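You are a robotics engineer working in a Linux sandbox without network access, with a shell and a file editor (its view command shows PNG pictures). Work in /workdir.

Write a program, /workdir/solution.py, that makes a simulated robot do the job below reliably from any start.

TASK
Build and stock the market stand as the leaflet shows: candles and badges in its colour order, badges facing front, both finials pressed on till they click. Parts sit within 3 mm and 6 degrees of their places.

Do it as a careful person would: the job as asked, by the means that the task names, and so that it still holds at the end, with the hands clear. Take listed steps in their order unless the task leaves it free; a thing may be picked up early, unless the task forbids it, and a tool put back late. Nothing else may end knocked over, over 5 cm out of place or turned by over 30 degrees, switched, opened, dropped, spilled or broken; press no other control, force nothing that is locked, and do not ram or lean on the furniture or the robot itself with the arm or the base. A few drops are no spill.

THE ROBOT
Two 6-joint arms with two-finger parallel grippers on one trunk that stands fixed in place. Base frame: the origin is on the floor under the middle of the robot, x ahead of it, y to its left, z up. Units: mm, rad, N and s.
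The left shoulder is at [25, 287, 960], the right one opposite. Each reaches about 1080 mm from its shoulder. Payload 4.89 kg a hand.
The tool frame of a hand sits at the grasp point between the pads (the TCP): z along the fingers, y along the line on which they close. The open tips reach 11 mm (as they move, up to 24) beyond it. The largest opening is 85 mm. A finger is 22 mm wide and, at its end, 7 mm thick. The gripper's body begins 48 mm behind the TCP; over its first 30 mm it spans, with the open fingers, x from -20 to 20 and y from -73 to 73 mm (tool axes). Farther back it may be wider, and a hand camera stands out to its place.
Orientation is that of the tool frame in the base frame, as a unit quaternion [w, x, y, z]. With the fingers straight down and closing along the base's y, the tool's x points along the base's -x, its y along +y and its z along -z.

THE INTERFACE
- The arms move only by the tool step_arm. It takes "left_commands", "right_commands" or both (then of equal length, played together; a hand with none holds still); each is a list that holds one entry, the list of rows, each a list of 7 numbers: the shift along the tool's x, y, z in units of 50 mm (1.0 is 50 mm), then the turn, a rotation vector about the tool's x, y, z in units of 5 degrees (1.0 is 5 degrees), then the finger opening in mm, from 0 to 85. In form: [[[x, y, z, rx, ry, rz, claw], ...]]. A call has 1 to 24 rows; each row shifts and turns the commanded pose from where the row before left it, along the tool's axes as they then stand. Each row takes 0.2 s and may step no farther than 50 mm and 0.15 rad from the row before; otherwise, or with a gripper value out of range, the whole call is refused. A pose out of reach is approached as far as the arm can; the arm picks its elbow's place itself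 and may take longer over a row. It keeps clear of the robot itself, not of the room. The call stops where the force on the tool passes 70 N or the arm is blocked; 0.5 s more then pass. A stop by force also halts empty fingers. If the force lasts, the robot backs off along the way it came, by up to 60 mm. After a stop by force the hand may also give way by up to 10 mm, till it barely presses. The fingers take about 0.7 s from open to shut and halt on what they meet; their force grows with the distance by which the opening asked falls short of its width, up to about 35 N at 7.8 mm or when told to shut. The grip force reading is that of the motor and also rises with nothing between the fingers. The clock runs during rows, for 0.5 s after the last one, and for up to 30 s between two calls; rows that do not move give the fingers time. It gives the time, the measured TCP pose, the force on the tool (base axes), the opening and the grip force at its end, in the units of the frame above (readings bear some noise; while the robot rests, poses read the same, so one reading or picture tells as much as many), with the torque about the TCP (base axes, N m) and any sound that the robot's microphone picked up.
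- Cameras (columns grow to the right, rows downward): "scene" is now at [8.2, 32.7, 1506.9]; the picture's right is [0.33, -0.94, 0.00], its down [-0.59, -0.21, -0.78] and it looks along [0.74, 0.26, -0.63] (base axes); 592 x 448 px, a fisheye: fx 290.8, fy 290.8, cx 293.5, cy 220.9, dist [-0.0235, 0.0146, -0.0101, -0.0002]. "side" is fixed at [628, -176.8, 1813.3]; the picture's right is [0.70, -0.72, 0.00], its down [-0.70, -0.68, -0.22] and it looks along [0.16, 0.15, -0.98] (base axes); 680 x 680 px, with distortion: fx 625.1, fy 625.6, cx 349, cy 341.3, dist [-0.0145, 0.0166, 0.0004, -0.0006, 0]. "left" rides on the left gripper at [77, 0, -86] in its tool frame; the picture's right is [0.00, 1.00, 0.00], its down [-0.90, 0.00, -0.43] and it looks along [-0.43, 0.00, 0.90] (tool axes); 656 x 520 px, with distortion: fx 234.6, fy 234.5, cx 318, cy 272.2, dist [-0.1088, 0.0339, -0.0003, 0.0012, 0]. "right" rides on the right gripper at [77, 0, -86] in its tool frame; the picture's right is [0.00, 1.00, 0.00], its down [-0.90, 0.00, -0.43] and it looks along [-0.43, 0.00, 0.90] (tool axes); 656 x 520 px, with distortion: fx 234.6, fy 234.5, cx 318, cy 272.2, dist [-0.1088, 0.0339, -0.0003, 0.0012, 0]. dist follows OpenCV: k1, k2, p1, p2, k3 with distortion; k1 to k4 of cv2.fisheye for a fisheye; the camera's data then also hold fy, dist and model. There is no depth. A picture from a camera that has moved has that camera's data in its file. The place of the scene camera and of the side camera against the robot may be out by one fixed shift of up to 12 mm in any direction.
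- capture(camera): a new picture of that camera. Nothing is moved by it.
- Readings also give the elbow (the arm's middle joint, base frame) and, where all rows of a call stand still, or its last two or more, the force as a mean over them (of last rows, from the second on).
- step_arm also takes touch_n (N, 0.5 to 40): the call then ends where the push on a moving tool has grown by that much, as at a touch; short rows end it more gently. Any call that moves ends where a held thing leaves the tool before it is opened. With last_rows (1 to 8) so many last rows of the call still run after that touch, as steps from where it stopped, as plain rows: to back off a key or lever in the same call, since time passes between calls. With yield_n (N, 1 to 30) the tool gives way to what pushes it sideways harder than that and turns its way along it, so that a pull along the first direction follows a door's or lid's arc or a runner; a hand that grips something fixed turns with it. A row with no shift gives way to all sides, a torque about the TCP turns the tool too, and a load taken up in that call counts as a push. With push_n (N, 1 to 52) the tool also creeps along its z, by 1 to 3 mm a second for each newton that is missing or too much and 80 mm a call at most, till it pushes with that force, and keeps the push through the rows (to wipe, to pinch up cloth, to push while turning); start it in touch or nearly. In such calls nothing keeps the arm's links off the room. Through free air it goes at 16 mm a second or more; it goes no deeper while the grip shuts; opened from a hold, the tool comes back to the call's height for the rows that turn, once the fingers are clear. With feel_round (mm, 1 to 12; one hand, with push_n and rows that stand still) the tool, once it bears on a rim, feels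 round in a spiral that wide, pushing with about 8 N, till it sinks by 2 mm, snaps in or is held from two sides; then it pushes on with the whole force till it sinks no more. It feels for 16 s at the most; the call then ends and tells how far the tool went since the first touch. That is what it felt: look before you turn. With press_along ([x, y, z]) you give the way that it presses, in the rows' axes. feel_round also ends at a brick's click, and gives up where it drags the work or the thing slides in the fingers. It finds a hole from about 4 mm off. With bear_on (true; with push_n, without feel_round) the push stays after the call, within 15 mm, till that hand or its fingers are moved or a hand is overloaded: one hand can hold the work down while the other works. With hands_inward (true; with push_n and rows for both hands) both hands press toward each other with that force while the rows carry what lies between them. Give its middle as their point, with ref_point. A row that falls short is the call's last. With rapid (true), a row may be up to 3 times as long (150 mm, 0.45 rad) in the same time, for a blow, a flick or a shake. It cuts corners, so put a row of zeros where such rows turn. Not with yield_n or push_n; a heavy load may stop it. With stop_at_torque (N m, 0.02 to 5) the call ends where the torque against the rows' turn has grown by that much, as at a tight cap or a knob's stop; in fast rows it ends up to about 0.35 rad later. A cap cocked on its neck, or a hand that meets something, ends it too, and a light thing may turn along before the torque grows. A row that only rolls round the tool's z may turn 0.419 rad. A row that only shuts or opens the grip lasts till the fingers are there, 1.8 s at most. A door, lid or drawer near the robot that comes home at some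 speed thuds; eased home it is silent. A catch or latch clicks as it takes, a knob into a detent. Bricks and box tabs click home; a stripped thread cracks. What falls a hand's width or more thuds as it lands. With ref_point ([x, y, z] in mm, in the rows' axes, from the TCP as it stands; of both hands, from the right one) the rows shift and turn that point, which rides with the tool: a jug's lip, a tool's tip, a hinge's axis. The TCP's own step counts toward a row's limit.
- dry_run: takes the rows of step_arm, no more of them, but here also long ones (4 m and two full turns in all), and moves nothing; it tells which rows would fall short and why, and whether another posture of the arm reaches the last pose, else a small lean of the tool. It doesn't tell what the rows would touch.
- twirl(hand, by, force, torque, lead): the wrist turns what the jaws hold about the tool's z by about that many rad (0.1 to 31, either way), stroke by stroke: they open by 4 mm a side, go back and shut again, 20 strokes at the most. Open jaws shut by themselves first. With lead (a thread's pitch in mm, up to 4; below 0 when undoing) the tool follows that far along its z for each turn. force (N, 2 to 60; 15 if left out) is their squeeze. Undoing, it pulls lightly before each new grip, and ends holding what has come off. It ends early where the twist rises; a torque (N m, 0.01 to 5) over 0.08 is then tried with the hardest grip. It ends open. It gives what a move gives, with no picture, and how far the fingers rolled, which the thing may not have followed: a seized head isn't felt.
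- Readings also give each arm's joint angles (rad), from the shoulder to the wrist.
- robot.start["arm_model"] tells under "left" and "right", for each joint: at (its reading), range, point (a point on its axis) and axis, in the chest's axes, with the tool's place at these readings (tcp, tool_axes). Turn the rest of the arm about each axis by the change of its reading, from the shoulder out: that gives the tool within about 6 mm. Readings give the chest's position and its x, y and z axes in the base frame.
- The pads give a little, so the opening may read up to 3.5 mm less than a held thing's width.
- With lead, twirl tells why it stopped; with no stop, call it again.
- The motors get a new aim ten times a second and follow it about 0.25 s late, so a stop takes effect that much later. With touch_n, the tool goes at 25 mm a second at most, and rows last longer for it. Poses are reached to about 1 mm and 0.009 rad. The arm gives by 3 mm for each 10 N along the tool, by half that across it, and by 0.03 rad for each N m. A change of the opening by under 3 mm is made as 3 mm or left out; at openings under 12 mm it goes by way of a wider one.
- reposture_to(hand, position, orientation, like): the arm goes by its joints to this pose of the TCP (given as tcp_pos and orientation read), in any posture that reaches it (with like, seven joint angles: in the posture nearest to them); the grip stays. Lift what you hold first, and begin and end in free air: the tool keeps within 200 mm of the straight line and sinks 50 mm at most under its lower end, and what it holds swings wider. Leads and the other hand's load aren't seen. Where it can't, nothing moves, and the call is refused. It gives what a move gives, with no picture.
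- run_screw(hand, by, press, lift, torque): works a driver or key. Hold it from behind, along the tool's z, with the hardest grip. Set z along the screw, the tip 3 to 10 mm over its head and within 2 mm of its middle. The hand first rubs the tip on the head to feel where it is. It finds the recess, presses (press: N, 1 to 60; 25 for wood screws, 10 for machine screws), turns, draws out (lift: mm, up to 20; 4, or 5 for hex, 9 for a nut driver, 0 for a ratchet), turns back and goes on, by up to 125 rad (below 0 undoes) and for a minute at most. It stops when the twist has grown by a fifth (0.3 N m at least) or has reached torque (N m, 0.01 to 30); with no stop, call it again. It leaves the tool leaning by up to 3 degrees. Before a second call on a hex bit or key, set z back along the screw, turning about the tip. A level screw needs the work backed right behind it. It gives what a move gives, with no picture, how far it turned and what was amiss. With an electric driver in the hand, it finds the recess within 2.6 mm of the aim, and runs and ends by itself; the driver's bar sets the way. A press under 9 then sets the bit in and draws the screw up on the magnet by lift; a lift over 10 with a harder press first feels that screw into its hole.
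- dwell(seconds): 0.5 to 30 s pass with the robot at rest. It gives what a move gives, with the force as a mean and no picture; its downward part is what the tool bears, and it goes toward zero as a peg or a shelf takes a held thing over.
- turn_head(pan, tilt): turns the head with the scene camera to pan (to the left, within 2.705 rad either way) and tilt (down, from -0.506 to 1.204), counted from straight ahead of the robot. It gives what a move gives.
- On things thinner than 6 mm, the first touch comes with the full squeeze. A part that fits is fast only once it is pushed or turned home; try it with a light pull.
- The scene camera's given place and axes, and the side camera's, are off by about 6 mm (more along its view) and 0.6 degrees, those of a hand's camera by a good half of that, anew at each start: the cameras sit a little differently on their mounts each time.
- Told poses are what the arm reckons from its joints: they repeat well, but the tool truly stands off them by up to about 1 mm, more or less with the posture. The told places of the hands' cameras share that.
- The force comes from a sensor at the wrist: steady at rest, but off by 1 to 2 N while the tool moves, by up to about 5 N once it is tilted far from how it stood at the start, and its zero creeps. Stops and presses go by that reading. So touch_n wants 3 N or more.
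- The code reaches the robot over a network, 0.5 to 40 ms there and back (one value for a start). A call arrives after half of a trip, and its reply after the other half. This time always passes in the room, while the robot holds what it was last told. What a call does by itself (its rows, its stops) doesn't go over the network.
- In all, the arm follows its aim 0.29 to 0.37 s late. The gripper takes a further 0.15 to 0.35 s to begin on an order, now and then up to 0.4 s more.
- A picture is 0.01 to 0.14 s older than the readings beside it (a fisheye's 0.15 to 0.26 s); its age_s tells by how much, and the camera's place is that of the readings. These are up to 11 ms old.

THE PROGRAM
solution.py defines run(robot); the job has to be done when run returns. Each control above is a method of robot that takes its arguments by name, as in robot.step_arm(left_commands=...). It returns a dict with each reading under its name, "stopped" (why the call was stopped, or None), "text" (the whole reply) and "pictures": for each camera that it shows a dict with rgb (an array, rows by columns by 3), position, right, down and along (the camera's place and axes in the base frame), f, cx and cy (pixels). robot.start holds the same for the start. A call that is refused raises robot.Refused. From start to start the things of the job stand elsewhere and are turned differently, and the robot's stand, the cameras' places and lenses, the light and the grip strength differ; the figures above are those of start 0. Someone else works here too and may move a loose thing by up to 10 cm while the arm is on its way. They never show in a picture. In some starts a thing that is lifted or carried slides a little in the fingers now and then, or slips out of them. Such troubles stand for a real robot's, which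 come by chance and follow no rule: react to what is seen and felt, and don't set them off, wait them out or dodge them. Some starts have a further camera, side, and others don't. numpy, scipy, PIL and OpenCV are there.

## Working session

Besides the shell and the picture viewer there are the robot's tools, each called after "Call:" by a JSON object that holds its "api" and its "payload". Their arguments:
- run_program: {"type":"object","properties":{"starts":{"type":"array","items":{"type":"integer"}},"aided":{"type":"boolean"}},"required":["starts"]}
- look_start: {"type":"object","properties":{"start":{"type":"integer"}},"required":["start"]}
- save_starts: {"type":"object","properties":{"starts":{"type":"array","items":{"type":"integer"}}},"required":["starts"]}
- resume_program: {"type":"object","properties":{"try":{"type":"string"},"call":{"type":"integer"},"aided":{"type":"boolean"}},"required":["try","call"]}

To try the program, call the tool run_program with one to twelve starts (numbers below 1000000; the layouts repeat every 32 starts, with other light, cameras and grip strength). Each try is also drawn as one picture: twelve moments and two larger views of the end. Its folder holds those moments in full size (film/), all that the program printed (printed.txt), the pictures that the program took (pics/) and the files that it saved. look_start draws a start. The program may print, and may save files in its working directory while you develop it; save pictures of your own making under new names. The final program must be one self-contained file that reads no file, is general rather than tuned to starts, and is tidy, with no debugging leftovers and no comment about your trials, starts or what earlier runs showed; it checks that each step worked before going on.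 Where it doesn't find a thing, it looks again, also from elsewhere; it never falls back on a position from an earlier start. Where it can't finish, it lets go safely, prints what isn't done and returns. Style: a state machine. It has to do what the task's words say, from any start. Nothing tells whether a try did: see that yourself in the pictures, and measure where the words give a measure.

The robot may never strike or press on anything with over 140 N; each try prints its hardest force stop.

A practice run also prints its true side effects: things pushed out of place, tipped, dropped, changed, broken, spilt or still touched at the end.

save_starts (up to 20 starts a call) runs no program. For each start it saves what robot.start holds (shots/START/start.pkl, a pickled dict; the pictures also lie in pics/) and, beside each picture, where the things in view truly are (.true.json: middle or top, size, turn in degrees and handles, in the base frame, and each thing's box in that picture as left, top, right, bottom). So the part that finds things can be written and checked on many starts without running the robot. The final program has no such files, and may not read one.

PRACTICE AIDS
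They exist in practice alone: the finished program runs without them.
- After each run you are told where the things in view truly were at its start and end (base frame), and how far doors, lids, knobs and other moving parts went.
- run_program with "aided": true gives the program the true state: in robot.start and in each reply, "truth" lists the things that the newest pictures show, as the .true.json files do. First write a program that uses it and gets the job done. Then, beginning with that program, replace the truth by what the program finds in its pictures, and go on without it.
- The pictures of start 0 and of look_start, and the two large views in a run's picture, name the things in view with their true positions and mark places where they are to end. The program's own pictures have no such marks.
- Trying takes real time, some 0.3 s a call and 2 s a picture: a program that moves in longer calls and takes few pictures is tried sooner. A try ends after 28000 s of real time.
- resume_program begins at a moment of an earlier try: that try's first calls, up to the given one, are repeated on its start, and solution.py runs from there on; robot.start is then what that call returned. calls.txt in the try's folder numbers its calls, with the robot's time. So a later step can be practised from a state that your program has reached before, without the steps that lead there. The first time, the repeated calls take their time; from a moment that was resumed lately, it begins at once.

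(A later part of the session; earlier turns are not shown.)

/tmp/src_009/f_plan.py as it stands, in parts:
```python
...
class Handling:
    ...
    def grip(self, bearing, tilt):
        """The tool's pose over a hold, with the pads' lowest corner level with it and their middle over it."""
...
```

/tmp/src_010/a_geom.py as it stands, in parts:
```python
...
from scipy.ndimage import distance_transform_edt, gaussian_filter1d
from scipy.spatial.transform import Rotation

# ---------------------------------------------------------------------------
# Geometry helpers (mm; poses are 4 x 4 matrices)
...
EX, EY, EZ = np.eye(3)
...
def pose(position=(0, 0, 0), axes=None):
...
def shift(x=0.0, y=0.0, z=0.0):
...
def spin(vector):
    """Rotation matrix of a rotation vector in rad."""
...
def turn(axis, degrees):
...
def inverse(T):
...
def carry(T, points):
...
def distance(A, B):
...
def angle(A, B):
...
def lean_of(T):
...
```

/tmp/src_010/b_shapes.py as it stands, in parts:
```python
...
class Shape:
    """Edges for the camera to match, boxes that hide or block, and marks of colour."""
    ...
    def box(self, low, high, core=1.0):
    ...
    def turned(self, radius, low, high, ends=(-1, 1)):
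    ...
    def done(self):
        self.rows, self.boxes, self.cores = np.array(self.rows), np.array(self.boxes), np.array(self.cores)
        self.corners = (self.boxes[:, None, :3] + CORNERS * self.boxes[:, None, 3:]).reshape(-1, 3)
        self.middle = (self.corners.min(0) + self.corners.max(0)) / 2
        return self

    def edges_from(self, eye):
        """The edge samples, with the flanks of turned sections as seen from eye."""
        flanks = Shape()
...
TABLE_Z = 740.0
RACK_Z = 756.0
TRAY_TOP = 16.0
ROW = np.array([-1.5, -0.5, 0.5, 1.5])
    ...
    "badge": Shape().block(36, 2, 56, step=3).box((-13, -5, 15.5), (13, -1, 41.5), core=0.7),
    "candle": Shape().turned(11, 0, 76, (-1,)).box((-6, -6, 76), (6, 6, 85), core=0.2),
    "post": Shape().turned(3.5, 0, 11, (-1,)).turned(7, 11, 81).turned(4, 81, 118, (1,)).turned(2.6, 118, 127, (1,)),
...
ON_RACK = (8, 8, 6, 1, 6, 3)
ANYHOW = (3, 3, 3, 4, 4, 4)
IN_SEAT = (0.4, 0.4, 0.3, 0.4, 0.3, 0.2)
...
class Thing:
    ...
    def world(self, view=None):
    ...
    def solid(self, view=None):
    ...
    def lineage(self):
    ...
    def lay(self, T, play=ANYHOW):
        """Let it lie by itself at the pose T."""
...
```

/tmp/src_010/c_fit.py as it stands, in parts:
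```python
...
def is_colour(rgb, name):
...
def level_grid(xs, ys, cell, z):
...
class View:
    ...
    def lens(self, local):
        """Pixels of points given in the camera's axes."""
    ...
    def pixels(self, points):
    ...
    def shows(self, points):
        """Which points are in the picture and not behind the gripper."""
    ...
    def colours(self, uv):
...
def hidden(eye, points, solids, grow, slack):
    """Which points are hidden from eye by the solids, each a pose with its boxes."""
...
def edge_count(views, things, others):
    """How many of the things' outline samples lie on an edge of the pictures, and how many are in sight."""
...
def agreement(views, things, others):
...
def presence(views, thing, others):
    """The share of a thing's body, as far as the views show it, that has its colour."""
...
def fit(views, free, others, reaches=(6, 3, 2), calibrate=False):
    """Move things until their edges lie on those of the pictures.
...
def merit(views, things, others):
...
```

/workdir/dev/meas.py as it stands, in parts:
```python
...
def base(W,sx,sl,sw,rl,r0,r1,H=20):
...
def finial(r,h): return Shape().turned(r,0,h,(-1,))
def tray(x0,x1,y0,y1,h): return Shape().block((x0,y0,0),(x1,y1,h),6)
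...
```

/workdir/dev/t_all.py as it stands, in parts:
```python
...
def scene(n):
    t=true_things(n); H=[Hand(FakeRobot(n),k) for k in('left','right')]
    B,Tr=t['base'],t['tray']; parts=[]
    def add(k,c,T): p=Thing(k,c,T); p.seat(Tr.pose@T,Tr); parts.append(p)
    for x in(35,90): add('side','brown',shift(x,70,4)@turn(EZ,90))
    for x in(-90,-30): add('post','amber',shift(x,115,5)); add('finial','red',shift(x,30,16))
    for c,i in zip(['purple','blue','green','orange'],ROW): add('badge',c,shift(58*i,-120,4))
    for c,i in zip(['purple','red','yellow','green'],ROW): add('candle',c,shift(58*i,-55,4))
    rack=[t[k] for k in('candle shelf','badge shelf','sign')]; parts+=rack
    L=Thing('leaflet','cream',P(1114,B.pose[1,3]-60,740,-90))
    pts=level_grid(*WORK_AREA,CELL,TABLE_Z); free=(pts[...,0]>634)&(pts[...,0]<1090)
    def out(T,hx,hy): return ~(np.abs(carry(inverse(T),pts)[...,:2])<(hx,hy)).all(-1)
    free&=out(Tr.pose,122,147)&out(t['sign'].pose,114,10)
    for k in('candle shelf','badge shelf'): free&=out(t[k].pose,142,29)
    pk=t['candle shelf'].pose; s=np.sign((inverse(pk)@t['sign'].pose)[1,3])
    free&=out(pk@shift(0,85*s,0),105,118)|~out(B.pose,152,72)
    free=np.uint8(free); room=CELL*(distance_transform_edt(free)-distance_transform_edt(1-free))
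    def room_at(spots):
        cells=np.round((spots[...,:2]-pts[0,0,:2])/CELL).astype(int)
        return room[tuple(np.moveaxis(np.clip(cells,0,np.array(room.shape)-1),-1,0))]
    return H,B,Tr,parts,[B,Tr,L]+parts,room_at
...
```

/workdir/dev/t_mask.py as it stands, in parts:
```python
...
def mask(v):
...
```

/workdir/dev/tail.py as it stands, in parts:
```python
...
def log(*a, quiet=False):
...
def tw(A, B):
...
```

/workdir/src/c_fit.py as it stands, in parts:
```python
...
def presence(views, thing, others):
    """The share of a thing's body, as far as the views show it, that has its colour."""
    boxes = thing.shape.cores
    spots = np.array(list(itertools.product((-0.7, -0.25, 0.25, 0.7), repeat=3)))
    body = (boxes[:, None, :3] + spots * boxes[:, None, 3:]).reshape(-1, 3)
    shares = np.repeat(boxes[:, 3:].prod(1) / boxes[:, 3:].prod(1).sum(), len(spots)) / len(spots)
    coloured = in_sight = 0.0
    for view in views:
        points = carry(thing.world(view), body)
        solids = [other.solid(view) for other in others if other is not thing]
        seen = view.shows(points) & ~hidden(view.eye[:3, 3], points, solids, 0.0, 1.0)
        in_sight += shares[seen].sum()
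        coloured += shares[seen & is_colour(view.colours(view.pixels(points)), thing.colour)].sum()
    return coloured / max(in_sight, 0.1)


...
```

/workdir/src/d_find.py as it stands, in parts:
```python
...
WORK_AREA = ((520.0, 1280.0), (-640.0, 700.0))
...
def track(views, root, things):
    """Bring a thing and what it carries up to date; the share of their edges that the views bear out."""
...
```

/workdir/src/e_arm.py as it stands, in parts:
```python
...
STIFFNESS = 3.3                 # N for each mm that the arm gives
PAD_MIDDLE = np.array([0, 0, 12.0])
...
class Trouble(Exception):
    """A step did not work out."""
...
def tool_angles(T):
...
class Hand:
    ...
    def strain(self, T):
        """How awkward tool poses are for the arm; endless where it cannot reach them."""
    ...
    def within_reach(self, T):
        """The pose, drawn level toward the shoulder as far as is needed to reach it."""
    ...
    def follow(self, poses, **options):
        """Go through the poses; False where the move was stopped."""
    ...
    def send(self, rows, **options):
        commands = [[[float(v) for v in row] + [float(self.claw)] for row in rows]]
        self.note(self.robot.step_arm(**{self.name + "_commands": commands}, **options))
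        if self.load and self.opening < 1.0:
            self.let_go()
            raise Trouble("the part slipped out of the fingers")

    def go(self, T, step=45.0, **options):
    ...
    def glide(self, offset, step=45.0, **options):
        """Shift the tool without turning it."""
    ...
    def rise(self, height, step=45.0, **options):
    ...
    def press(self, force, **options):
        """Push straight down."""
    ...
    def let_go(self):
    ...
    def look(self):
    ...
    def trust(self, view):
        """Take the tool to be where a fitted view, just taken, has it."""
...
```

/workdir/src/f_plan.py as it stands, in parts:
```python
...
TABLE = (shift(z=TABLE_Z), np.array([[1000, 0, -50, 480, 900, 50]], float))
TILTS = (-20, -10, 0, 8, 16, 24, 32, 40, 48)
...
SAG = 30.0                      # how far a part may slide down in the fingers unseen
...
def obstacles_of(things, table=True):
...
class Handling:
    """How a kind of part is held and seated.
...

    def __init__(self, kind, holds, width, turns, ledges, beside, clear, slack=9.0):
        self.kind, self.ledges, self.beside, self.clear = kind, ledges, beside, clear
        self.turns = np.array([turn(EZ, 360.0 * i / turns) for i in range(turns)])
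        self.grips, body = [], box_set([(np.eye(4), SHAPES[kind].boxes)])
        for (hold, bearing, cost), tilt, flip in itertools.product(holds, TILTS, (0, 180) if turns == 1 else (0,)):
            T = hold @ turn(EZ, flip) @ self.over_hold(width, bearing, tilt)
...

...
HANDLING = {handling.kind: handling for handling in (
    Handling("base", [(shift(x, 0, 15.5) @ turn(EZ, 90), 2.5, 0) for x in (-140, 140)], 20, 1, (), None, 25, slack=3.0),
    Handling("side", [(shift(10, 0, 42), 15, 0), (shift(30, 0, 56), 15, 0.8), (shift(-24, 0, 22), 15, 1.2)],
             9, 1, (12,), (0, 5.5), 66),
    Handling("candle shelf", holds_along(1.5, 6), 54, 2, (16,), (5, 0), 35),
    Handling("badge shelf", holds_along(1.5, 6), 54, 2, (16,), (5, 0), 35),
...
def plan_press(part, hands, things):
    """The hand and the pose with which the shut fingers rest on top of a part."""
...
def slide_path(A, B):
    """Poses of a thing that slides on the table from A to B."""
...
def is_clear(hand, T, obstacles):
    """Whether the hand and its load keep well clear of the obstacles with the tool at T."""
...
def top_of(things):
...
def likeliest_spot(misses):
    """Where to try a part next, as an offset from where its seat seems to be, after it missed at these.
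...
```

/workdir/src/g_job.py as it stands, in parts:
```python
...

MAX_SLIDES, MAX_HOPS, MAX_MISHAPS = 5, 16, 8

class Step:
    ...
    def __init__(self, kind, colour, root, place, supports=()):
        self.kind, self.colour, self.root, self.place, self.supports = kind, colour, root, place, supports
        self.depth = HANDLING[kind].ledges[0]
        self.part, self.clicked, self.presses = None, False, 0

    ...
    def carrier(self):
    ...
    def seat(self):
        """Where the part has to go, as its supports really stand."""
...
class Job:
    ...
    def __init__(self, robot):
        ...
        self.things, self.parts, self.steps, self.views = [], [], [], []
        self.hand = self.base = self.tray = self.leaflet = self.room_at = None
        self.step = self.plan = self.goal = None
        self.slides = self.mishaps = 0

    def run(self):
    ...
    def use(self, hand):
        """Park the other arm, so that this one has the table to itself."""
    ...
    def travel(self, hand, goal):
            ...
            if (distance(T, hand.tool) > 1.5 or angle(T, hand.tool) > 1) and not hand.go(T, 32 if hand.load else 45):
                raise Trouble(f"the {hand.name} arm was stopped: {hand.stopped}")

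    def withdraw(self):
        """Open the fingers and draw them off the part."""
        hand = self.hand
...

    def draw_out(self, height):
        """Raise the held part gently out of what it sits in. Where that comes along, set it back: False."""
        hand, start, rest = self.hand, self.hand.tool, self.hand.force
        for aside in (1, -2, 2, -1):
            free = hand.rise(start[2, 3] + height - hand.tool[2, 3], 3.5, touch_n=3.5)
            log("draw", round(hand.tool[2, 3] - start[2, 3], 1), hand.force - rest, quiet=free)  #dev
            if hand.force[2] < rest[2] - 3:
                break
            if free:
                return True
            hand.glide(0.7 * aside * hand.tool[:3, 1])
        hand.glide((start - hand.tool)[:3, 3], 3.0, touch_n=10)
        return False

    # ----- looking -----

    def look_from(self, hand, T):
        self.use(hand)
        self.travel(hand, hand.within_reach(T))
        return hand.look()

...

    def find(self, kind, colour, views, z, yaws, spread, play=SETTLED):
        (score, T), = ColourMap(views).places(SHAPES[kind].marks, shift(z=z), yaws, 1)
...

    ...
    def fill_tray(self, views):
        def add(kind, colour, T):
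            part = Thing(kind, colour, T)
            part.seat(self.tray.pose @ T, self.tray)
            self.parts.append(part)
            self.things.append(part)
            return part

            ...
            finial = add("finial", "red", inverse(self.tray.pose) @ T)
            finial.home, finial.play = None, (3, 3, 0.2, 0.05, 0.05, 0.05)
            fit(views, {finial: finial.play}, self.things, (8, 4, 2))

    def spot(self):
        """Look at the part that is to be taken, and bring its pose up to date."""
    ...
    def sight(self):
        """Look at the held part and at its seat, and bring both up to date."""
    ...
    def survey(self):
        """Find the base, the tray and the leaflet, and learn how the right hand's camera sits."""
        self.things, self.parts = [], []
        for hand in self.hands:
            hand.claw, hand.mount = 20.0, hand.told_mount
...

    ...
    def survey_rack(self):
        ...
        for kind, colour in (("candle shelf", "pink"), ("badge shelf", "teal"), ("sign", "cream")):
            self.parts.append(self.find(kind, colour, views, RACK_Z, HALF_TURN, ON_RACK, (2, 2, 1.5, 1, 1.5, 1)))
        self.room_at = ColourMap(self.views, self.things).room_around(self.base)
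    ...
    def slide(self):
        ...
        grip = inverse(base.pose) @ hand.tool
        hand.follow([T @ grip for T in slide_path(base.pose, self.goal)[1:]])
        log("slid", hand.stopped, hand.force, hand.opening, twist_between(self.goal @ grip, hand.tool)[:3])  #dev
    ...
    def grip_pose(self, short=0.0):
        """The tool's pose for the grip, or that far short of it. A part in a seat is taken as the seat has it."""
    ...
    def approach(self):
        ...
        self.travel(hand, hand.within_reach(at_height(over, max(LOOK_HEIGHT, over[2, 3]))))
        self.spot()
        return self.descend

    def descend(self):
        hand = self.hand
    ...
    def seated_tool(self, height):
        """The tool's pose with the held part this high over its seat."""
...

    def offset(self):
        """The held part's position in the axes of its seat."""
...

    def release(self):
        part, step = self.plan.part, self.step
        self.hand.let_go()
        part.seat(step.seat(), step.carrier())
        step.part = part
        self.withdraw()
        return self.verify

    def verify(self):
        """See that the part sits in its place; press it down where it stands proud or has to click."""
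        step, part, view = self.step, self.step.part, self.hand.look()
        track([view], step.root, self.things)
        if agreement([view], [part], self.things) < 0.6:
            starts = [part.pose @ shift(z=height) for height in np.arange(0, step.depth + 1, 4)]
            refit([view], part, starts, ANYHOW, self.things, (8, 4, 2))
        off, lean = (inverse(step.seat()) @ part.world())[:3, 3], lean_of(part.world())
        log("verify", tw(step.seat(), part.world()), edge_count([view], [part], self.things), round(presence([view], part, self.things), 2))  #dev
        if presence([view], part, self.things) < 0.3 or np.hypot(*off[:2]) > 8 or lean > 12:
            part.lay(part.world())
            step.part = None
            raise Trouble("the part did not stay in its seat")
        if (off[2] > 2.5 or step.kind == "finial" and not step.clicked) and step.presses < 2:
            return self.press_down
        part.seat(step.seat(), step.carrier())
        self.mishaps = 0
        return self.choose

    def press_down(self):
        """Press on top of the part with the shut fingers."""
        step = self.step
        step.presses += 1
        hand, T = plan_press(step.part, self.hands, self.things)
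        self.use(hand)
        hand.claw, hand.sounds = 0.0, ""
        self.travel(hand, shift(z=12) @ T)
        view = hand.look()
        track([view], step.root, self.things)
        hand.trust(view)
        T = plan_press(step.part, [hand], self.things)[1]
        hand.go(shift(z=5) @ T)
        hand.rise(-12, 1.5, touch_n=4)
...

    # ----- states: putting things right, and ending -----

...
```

```bash
cd /workdir; sed -i 's/free=(pts\[...,0\]>634)&(pts\[...,0\]<1090)/dx=0 if Tr.pose[0,3]>855 else -50; free=(pts[...,0]>634+dx)\&(pts[...,0]<1090+dx)/' dev/t_all.py; (python dev/t_all.py $(seq 0 15) > /tmp/o1 2>&1 & python dev/t_all.py $(seq 16 31) > /tmp/o2 2>&1; wait); cat /tmp/o1 /tmp/o2 | awk '{print}' | grep -E "XX|>" | cut -c1-90
```

```text
 0 (776,-14,99)>(816,-14,-21)w0.8 | 1 1 0 0 1 2 3 3 0 0 0 0 0 1 0 1 2 2s
 3 (795,60,43)>(755,-40,3)w0.3 | 1 1 0 0 1 1 1 1 0 0 0 0 0 0 0 1 1 2s
 4 (810,-5,22)>(790,-5,-78)w0.8 | 1 0 0 0 1 1 1 1 0 0 0 0 1 0 0 2 1 2s
 5 (799,-80,-159)>(759,-100,-149)w0.4 | 2 0 0 1 1 1 1 1 0 0 0 0 0 0 1 1 1 2s
 6 (827,196,0)>(807,136,-50)w1.0 | 1 1 0 0 1 4 1 3 0 0 0 0 1 2 0 3 3 1s
 7 (760,-7,19)>(760,-7,-51)w0.7 | 1 0 0 0 1 1 1 1 0 0 0 0 0 0 0 1 1 2s
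 8 (857,-39,-167)>(757,-19,-97)w1.0 | 1 0 0 0 1 1 1 1 0 0 0 0 0 1 1 2 1 1s
 9 (722,106,170)>(742,46,-90)w0.6 | 1 0 0 1 1 1 1 1 0 0 0 0 0 0 0 2 1 3s
10 (787,27,29)>(747,-33,-1)w0.3 | 1 1 0 0 1 1 1 1 0 0 0 0 0 0 0 1 1 2s
12 (772,105,-121)>(692,85,-91)w0.1 | 1 0 0 1 1 1 1 1 0 0 0 0 0 0 0 2 1 1s
13 (792,0,-136)>(732,0,-96)w0.3 | 1 0 0 0 1 1 1 1 0 0 0 0 0 0 0 1 1 1s
14 (860,89,7)>(800,-51,-3)w0.8 | 1 2 0 0 1 1 1 2 0 0 0 0 1 1 0 1 2 1s
15 (856,24,174)>(736,44,-86)w0.9 | 1 0 0 0 1 1 1 1 0 0 0 0 1 1 0 2 1 1s
16 (822,105,178)>(762,145,-82)w0.9 | 2 0 0 0 1 2 1 1 0 0 0 0 2 1 0 3 1 2s
18 (850,18,141)>(770,-2,-99)w0.9 | 1 0 0 1 1 1 1 1 0 0 0 0 0 1 0 2 1 1s
19 (781,-76,-162)>(761,-96,-152)w0.3 | 2 0 0 0 1 1 1 1 0 0 0 0 0 0 0 1 1 1s
24 (752,61,167)>(712,81,-93)w0.7 | 1 0 0 0 1 1 1 1 0 0 0 0 0 0 1 2 1 1s
25 (738,121,142)>(758,81,-98)w0.7 | 2 0 0 0 1 1 1 1 0 0 0 0 1 0 0 2 1 2s
26 (891,49,-172)>(751,29,-82)w1.0 | 1 0 0 0 1 1 1 1 0 0 0 0 1 1 0 2 1 1s
27 (800,53,172)>(680,73,-88)w0.9 | 1 0 1 0 1 1 1 1 0 0 0 0 0 0 0 1 1 2s
28 (872,49,105)>(732,29,85)w0.9 | 2 4 0 0 1 1 1 1 0 0 0 0 0 1 0 1 1 1s
29 (818,33,176)>(778,-7,-94)w0.8 | 1 0 0 0 1 1 1 1 0 0 0 0 0 1 1 2 1 2s
30 (796,119,37)>(776,119,-33)w0.7 | 1 1 0 0 1 3 1 2 0 0 0 0 0 1 0 1 2 3s
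31 (740,55,-139)>(680,35,-89)w0.5 | 1 0 0 0 1 1 1 1 0 0 0 0 0 0 0 1 1 2s
```

```bash
cd /workdir; python - <<'E'
def sub(f,a,b,n=1):
    s=open(f).read(); assert s.count(a)>=1,(f,a); open(f,'w').write(s.replace(a,b,n))
def between(f,a,b,new):
    s=open(f).read(); i=s.index(a); j=s.index(b,i); open(f,'w').write(s[:i]+new+s[j:])
F='src/f_plan.py'
sub(F,"ledges, beside, clear, slack=9.0):","ledges, beside, clear, slack=9.0, tilts=TILTS):")
sub(F,"itertools.product(holds, TILTS,","itertools.product(holds, tilts,")
sub(F,'''    Handling("base", [(shift(x, 0, 15.5) @ turn(EZ, 90), 2.5, 0) for x in (-140, 140)], 20, 1, (), None, 25, slack=3.0),
''','''    Handling("base", [(shift(x, 0, 14.5) @ turn(EZ, 90), 2.5, 0) for x in (-140, 140)], 20, 1, (), None, 25,
             slack=3.0, tilts=(0,)),
''')
F='src/g_job.py'
sub(F,"MAX_SLIDES, MAX_HOPS, MAX_MISHAPS = 5, 16, 8","MAX_SLIDES, MAX_MISSES, MAX_MISHAPS = 7, 14, 5")
sub(F,'''        self.depth = HANDLING[kind].ledges[0]
''','''        self.ledges = (TRAY_TOP - place[2, 3],) if root.kind == "tray" else HANDLING[kind].ledges
        self.depth = self.ledges[0]
''')
sub(F,'''        self.slides = self.mishaps = 0
''','''        self.slides, self.mishaps, self.misses = 0, 0, []
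''')
sub(F,'''                raise Trouble(f"the {hand.name} arm was stopped: {hand.stopped}")
''','''                raise Trouble(f"the {hand.name} arm was stopped: {hand.stopped}")
        if distance(goal, hand.tool) > 8:
            raise Trouble(f"the {hand.name} arm fell short")
''')
between(F,"    def draw_out(","    # ----- looking",'''    def draw_out(self, height):
        """Raise the held part gently out of what it sits in. Where that comes along, set it back: False."""
        hand, start = self.hand, self.hand.tool
        pressed = hand.force[2] - hand.free_force[2]
        if pressed > 3:
            hand.rise(pressed / STIFFNESS)
        for aside in (1, -2, 2, -1):
            free = hand.rise(start[2, 3] + height - hand.tool[2, 3], 3.5, touch_n=4.5)
            log("draw", round(hand.tool[2, 3] - start[2, 3], 1), hand.force - hand.free_force, quiet=free)  #dev
            if hand.force[2] < hand.free_force[2] - 4.5:
                break
            if free:
                return True
            hand.glide(0.7 * aside * hand.tool[:3, 1])
        hand.glide((start - hand.tool)[:3, 3], 3.0, touch_n=10)
        return False

''')
sub(F,'''    def find(self, kind''','''    def step_aside(self):
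        """A view from beside where the hand is, which shows the face of what it has just let go."""
        hand, obstacles = self.hand, obstacles_of(self.things)
        tools = [hand.within_reach(shift(z=z) @ hand.tool @ shift(y=y)) for z in (0, 20, 40, 80) for y in (-50, 50)]
        return self.look_from(hand, next((T for T in tools if is_clear(hand, T, obstacles)), hand.tool))

    def find(self, kind''')
sub(F,'''            part.seat(self.tray.pose @ T, self.tray)
''','''            part.seat(self.tray.pose @ T, self.tray)
            self.tray_places[part] = T
''')
sub(F,'''            finial.home, finial.play = None, (3, 3, 0.2, 0.05, 0.05, 0.05)
''','''            finial.home, finial.play = None, UPRIGHT
            del self.tray_places[finial]
''')
sub(F,'''        self.things, self.parts = [], []
        for hand''','''        self.things, self.parts, self.tray_places = [], [], {}
        for hand''')
sub(F,"        self.hand = self.base = self.tray = self.leaflet = self.room_at = None\n","        self.hand = self.base = self.tray = self.leaflet = self.tray_places = self.room_at = None\n")
sub('src/b_shapes.py',"ANYHOW = ","UPRIGHT = (3, 3, 0.2, 0.05, 0.05, 0.05)\nANYHOW = ")
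sub(F,"slide_path(base.pose, self.goal)[1:]])","slide_path(base.pose, self.goal)[1:]], touch_n=25)")
sub(F,'''        self.spot()
        hand.go(self.grip_pose(3), touch_n=4)
''','''        self.spot()
        hand.free_force = hand.force
        hand.go(self.grip_pose(3), touch_n=4)
''')
between(F,"    def offset(self):","    def release(self):",'''    def seat_axes(self):
        return self.step.seat() @ self.plan.seat_turn

    def offset(self):
        """The held part's position from its seat, in the axes that it will have there."""
        return (inverse(self.seat_axes()) @ self.plan.part.world())[:3, 3]

    def bring(self):
        """Carry the part over all that stands on the base, and see that the base is still there."""
        hand, step = self.hand, self.step
        low = step.depth + SAG
        high = top_of([thing for thing in self.things if step.root in thing.lineage()]) + SAG - step.seat()[2, 3]
        for height in (high, low) if high > low + 12 else (low,):
            self.travel(hand, hand.within_reach(self.seated_tool(height)))
            self.sight()
        self.misses = []
        return self.gauge

    def hover(self, aside, height):
        """Shift the held part to this place over its seat."""
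        for _ in range(2):
            miss = (self.seat_axes() @ pose((*aside, height)) - self.plan.part.world())[:3, 3]
            if np.hypot(*miss[:2]) > 0.45 or abs(miss[2]) > 1.5:
                self.hand.glide(miss)

    def sink(self, force, floors):
        """Lower the held part till it bears with the force, slowly near the heights where it may land."""
        now = self.offset()
        height, poses = now[2], []
        while height > floors[-1] - 5.5 or not poses:
            height -= 1.5 if np.abs(height - np.array(floors)).min() < 6 else 3.5
            poses.append(shift(z=height - now[2]) @ self.hand.tool)
        self.hand.follow(poses, touch_n=force)
        log("sink", force, self.offset(), "TOUCH" if self.hand.stopped else "", self.hand.force - self.hand.free_force)  #dev
        return self.offset()[2]

    def rest_on_rim(self):
        """Take the held part to be level and at the height of the rim of its seat."""
        part, tool = self.plan.part, self.hand.tool
        swing = np.cross(part.pose[:3, 2], tool[2, :3])[1]
        part.pose = pose(PAD_MIDDLE) @ pose(axes=spin(swing * EY)) @ pose(-PAD_MIDDLE) @ part.pose
        part.home = part.pose = inverse(tool) @ shift(z=self.step.depth - self.offset()[2]) @ part.world()

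    def gauge(self):
        """Rest the part on the rim of its seat. That levels it and tells its height, so a look shows the rest."""
        hand, part, step = self.hand, self.plan.part, self.step
        beside = HANDLING[part.kind].beside
        aside = pose(self.seat_axes()[:3, :2] @ (beside or (0, 0)))
        height = max(self.offset()[2], step.depth + 4) if beside else step.depth + 8
        while hand.strain(aside @ self.seated_tool(height)) == np.inf and height > step.depth + 8:
            height -= 4
        if not hand.go(aside @ self.seated_tool(height), touch_n=8):
            raise Trouble("the part met something")
        hand.free_force = hand.force
        if beside:
            self.sink(8, (step.depth,))
        if not beside or hand.force[2] < hand.free_force[2] + 3 and not hand.stopped:
            self.sight()
            return self.insert
        before = part.pose  #dev
        self.rest_on_rim()
        view = self.sight()
        self.rest_on_rim()
        fit([view], {part: part.play * (1, 1, 0.05, 1, 0.1, 1)}, self.things, (6, 3, 2))
        part.home = part.pose
        log("gauge", tw(before, part.pose), "off", tw(self.seat_axes(), part.world()), edge_count([view], [part], self.things))  #dev
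        return self.insert

    def insert(self):
        """Lower the part into its seat; where it lands on a ledge, hop round till it goes on."""
        hand, step, ledge = self.hand, self.step, self.step.depth
        hand.sounds = ""
        hand.rise(ledge + 3 - self.offset()[2])
        if angle(hand.tool, self.seated_tool(0)) > 0.4:
            hand.go(pose(self.seat_axes()[:3, :2] @ likeliest_spot(self.misses)) @ self.seated_tool(ledge + 3))
        for _ in range(4):
            self.hover(likeliest_spot(self.misses), ledge + 2.5)
            height = self.sink(9, (*step.ledges, 0))
            if height < (6.5 if step.kind == "finial" else 2.2):
                return self.settle
            self.misses.append(self.offset()[:2])
            ledge = min(step.ledges, key=lambda level: abs(level - height))
            if abs(height - ledge) > 1.5:
                break
        if len(self.misses) >= MAX_MISSES or not self.draw_out(max(step.depth - height, 0) + 5):
            raise Trouble("the part does not go in")
        return self.gauge

    def settle(self):
        """Push a finial on as far as the fingers' hold allows."""
        if self.step.kind == "finial" and "snap" not in self.hand.sounds:
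            self.sink(16, (0,))
        self.step.clicked = "snap" in self.hand.sounds
        return self.release

''')
between(F,"    def release(self):","    # ----- states: putting things right",'''    def release(self):
        part, step = self.plan.part, self.step
        step.proud = self.offset()[2] > 2.2
        self.hand.let_go()
        part.seat(step.seat(), step.carrier())
        step.part, step.presses = part, 0
        self.withdraw()
        return self.verify

    def lose(self, step, why):
        """Take it that a step's part is no longer in its seat."""
        self.lost, step.part = step.part, None
        self.lost.lay(self.lost.world())
        raise Trouble(why)

    def verify(self):
        """See that the part sits in its place; press it down where that is in doubt or where it has to click."""
        step, part, view = self.step, self.step.part, self.step_aside()
        if track([view], step.root, self.things) < 0.5:
            raise Trouble(f"the {step.root.kind} is not where it was")
        present, agreed = presence([view], part, self.things), agreement([view], [part], self.things)
        log("verify", tw(step.seat(), part.world()), edge_count([view], [part], self.things), round(present, 2))  #dev
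        if present < 0.3:
            self.lose(step, "the part did not stay in its seat")
        if step.kind == "finial" and not step.clicked and step.presses < 2 or (step.proud or agreed < 0.5) and not step.presses:
            return self.press_down
        if step.root is self.base:
            self.mishaps = 0
        return self.choose

    def press_down(self):
        """Press on top of the part with the shut fingers, which also tells how high it stands."""
        step = self.step
        step.presses += 1
        step.part.seat(step.seat() @ self.plan.seat_turn, step.carrier())
        hand, T = plan_press(step.part, self.hands, self.things)
        self.use(hand)
        hand.claw, hand.sounds = 0.0, ""
        self.travel(hand, hand.within_reach(shift(z=step.depth + 8) @ T))
        view = hand.look()
        track([view], step.root, self.things)
        hand.trust(view)
        T = plan_press(step.part, [hand], self.things)[1]
        if hand.go(shift(z=5) @ T, 3.0, touch_n=4):
            hand.rise(-10, 1.5, touch_n=4)
        log("on top", hand.name, tool_angles(T), (hand.tool - T)[:3, 3], hand.force)  #dev
        for force in (28, 40, 52) if step.kind == "finial" else (10,):
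            if "snap" not in hand.sounds and hand.tool[2, 3] > T[2, 3] - 4:
                hand.press(force)
                log("press", force, (hand.tool - T)[:3, 3], hand.force)  #dev
        step.clicked |= "snap" in hand.sounds
        height = hand.tool[2, 3] - T[2, 3]
        hand.rise(30, 10)
        hand.grip(30.0)
        if abs(height) > 3.5 and not step.clicked:
            self.lose(step, "the part does not sit right")
        step.proud = False
        return self.verify

''')
sub(F,"self.part, self.clicked, self.presses = None, False, 0","self.part, self.proud, self.clicked, self.presses = None, False, False, 0")
sub(F,"self.step = self.plan = self.goal = None","self.step = self.plan = self.goal = self.lost = None")
sub(F,"        part.seat(step.seat(), step.carrier())\n        step.part, step.presses","        part.seat(self.seat_axes(), step.carrier())\n        step.part, step.presses")
E
grep -n "inverse(support.place)" src/g_job.py; sed -n '/states: putting things right/,$p' src/g_job.py | head -5
```

```text
46:        left, right = [carry(support.part.world() @ inverse(support.place), (at, y, z + self.depth))
    # ----- states: putting things right, and ending -----

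    def recover(self):
        """Draw the hand clear, look where things are now, and go on from there."""
        hand, plan = self.hand, self.plan
```

```bash
cd /workdir; python - <<'E'
def sub(f,a,b,n=1):
    s=open(f).read(); assert s.count(a)>=1,(f,a); open(f,'w').write(s.replace(a,b,n))
def between(f,a,b,new):
    s=open(f).read(); i=s.index(a); j=s.index(b,i); open(f,'w').write(s[:i]+new+s[j:])
F='src/g_job.py'
sub(F,"part.seat(self.seat_axes(), step.carrier())","part.seat(step.seat(), step.carrier())")
sub(F,"step.part.seat(step.seat() @ self.plan.seat_turn, step.carrier())","step.part.seat(step.seat(), step.carrier())")

F='src/c_fit.py'
sub(F,'''    boxes = thing.shape.cores
    spots = np.array(list(itertools.product((-0.7, -0.25, 0.25, 0.7), repeat=3)))
    body = (boxes[:, None, :3] + spots * boxes[:, None, 3:]).reshape(-1, 3)
    shares = np.repeat(boxes[:, 3:].prod(1) / boxes[:, 3:].prod(1).sum(), len(spots)) / len(spots)
    coloured = in_sight = 0.0
    for view in views:
        points = carry(thing.world(view), body)
''','''    coloured = in_sight = 0.0
    for view in views:
        points = carry(thing.world(view), thing.shape.body)
''')
sub(F,'''        in_sight += shares[seen].sum()
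        coloured += shares[seen & is_colour(view.colours(view.pixels(points)), thing.colour)].sum()
''','''        in_sight += seen.mean()
        coloured += (seen & is_colour(view.colours(view.pixels(points)), thing.colour)).mean()
''')
sub('src/b_shapes.py','''        self.middle = (self.corners.min(0) + self.corners.max(0)) / 2
''','''        self.middle = (self.corners.min(0) + self.corners.max(0)) / 2
        volumes, spots = self.cores[:, 3:].prod(1) + 1e-9, qmc.Halton(4, scramble=False).random(96)
        cores = self.cores[np.searchsorted(np.cumsum(volumes) / volumes.sum(), spots[:, 0])]
        self.body = cores[:, :3] + (1.8 * spots[:, 1:] - 0.9) * cores[:, 3:]        # points spread through it
''')
sub('src/a_geom.py',"from scipy.spatial.transform import Rotation\n","from scipy.spatial.transform import Rotation\nfrom scipy.stats import qmc\n")
sub('src/b_shapes.py','''"candle": Shape().turned(11, 0, 76, (-1,)).box((-6, -6, 76), (6, 6, 85), core=0.2),''','''"candle": Shape().turned(11, 0, 76, (-1,)).box((-6, -6, 76), (6, 6, 85), core=0.2),''')
sub('src/b_shapes.py',"ANYHOW = ","LOOSE = (2, 2, 1.5, 1, 1.5, 1)\nANYHOW = ")
sub('src/g_job.py',"ON_RACK, (2, 2, 1.5, 1, 1.5, 1))","ON_RACK, LOOSE)")

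open('src/d_find.py','a').write('''class Stain:
    """Where a view has a part's colour over the table, and no other known thing accounts for it."""

    SPAN, GRAIN = 1.8, 0.008        # of the undistorted picture, in tangents

    def __init__(self, view, part, things):
        self.back = inverse(view.eye)
        rays = 1500 * level_grid((-self.SPAN, self.SPAN), (-self.SPAN, self.SPAN), self.GRAIN, 1.0)
        self.mask = is_colour(view.colours(view.lens(rays)), "white" if part.colour == "cream" else part.colour)
        far, eye = carry(view.eye, rays[self.mask]), view.eye[:3, 3]
        alike = [thing.solid(view) for thing in things
                 if thing is not part and (thing.colour == part.colour or thing.kind == "leaflet")]
        self.mask[self.mask.copy()] = view.shows(far) & hidden(eye, far, [TABLE], 0, 0) & ~hidden(eye, far, alike, 2, 0)
        self.blur(3.0)

    def blur(self, width):
        self.soft = cv2.GaussianBlur(np.float32(self.mask), (0, 0), width)

    def at(self, points):
        local = carry(self.back, points)
        cells = (local[..., :2] / np.maximum(local[..., 2:], 1) + self.SPAN) / self.GRAIN + 0.5
        cells = np.clip(cells, 0, len(self.soft) - 1).astype(int)
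        return self.soft[cells[..., 0], cells[..., 1]]


def poses_by_colour(views, part, things):
    """Poses in which a part covers most of its colour in the views, the best first: a random search uphill."""
    stains, chance = [Stain(view, part, things) for view in views], np.random.default_rng(len(views))
    body = part.shape.body[:48] - part.shape.middle

    def cover(middles, turns):
        points = middles[:, None] + body @ turns.transpose(0, 2, 1)
        return np.mean([stain.at(points).mean(1) for stain in stains], 0)

    spots = np.vstack([level_grid(*WORK_AREA, 7.0, TABLE_Z + z).reshape(-1, 3) for z in range(4, 220, 12)])
    spots = spots[np.argsort(-sum(stain.at(spots) for stain in stains))[:int(30 + np.ptp(body) * 6)]]
    middles, turns = chance.choice(spots, 6000), Rotation.random(6000, chance).as_matrix()
    scores = cover(middles, turns)
    for size in np.geomspace(1.0, 0.06, 24):
        best = np.argsort(-scores)[:int(60 + 200 * size)]
        middles, turns, rows = middles[best], turns[best], np.arange(len(best))
        for stain in stains:
            stain.blur(0.5 + 3 * size)
        steps = chance.normal(0, size, (10, len(best), 6)) * np.linspace(0, 1, 10)[:, None, None]
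        middles = middles + 12 * steps[..., :3]
        turns = Rotation.from_rotvec(0.35 * steps[..., 3:].reshape(-1, 3)).as_matrix().reshape(10, -1, 3, 3) @ turns
        scores = np.array([cover(*tried) for tried in zip(middles, turns)])
        middles, turns, scores = [values[scores.argmax(0), rows] for values in (middles, turns, scores)]
    return [pose(middles[i], turns[i]) @ pose(-part.shape.middle) for i in np.argsort(-scores)]


def seek_part(views, part, things):
    """Find a part wherever and however it lies; False, and no change, where the views do not show it."""
    last, middle, starts = part.world(), pose(part.shape.middle), []
    for T in poses_by_colour(views, part, things):
        if part.kind == "finial":
            T = pose((T @ middle)[:3, 3]) @ inverse(middle)
        if all(np.abs(carry(T, part.shape.corners).mean(0) - carry(other, part.shape.corners).mean(0)).max() > 6
               or abs(T[:3, 2] @ other[:3, 2]) < 0.97 for other in starts):
            starts.append(T)
    flips = [np.eye(4)] + [middle @ turn(axis, 180) @ inverse(middle) for axis in np.eye(3) if part.kind != "finial"]
    found = []
    for start, flip in itertools.product(starts[:3], flips):
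        part.lay(start @ flip)
        for view in views:
            view.wobble = np.zeros(6)
        fit(views, {part: (4, 4, 4, 0.1, 0.1, 0.1) if part.kind == "finial" else ANYHOW}, things, (8, 5, 3, 2))
        # Of two poses that look alike, the likelier has turned over less and has its foot nearer to the old place.
        doubt = lean_of(inverse(last) @ part.pose) / 30 + np.hypot(*(part.pose - last)[:2, 3]) / 25
        log("  seek", part.middle(), part.pose[:3, 2], part.pose[:3, 1], edge_count(views, [part], things), round(presence(views, part, things), 2), round(doubt, 1), quiet=True)  #dev
        if presence(views, part, things) > 0.55 and agreement(views, [part], things) > 0.45:
            found.append((merit(views, [part], things) - doubt, part.pose))
    part.lay(max(found, key=lambda one: one[0])[1] if found else last, UPRIGHT if part.kind == "finial" else LOOSE)
    return bool(found)


''')
s=open('src/f_plan.py').read(); l=[x for x in s.split('\n') if x.startswith('TABLE = ')][0]
sub('src/f_plan.py',l+'\n','')
sub('src/b_shapes.py',"RACK_Z = ",l+"\nRACK_Z = ")
sub('src/e_arm.py','''        if self.load and self.opening < 1.0:''','''        if self.load and (self.opening < 1.0 or "left the tool" in (self.stopped or "")):''')
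E
tail -c 300 src/d_find.py; grep -n "^class Stain" -B4 src/d_find.py; ls runs/009_start5; bash dev/lg.sh 009_start5 0 999 | tail -12 | cut -c1-150
```

```text
 presence(views, part, things) > 0.55 and agreement(views, [part], things) > 0.45:
            found.append((merit(views, [part], things) - doubt, part.pose))
    part.lay(max(found, key=lambda one: one[0])[1] if found else last, UPRIGHT if part.kind == "finial" else LOOSE)
    return bool(found)


118-    found = colours.places(marks, shift(z=TABLE_Z), yaw_of(root.pose) + np.arange(-60, 61, 2.0), 5)
119-    refit(views, root, [T for _, T in found], ON_TABLE, things, (12, 8, 4, 2))
120-
121-
122:class Stain:
calls.txt
cases.pkl
film.png
log.txt
printed.txt
record.pkl
solution.py
[64 101s] grasp 8.7 [-0.1 -0.6 0.9] [0.4 -0.2 0.8]
[69 109s] align part [0.5 -0.3 0.1 0 -0.5 0.1] (66, 68) base [0.4 0.3 0 0 0 -0.1] (206, 232) skew [0.1 0 0]
[72 114s] sink 9 [0.8 0 4.8 0 -0.3 0.1] [-0.2 -0.8 0.3]
[73 115s] sink 10 [1.2 0.1 2.2 -0.1 -0.8 0.1] [-1.8 -0.7 7.9]
[74 117s] sink 25 [0.4 0.2 0.9 -0.1 -0.9 0.1] [-4.9 -1.1 14.6]
[77 121s] verify [0.5 0.2 -1.4 0.1 -0.5 0] (126, 136) 0.98
[77 121s] == brown side right [0 8 0] 0.0
[81 126s] spot [-0.8 -1 -0.1] (111, 121) 1.0 skew [0.2 -0.2 1.2]
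[84 130s] spot [1.1 0.5 -0.3] (70, 102) 0.79 skew [0.1 0 -0.1]
[86 132s] at grip [0 -0.3 -0.5] None [0.1 -0.6 0.7]
[87 134s] grasp 8.7 [0.1 0.4 1] [0.2 0.4 -0.6]
[89 137s] > stopped in row 3 (right hand): the held thing left the tool
```

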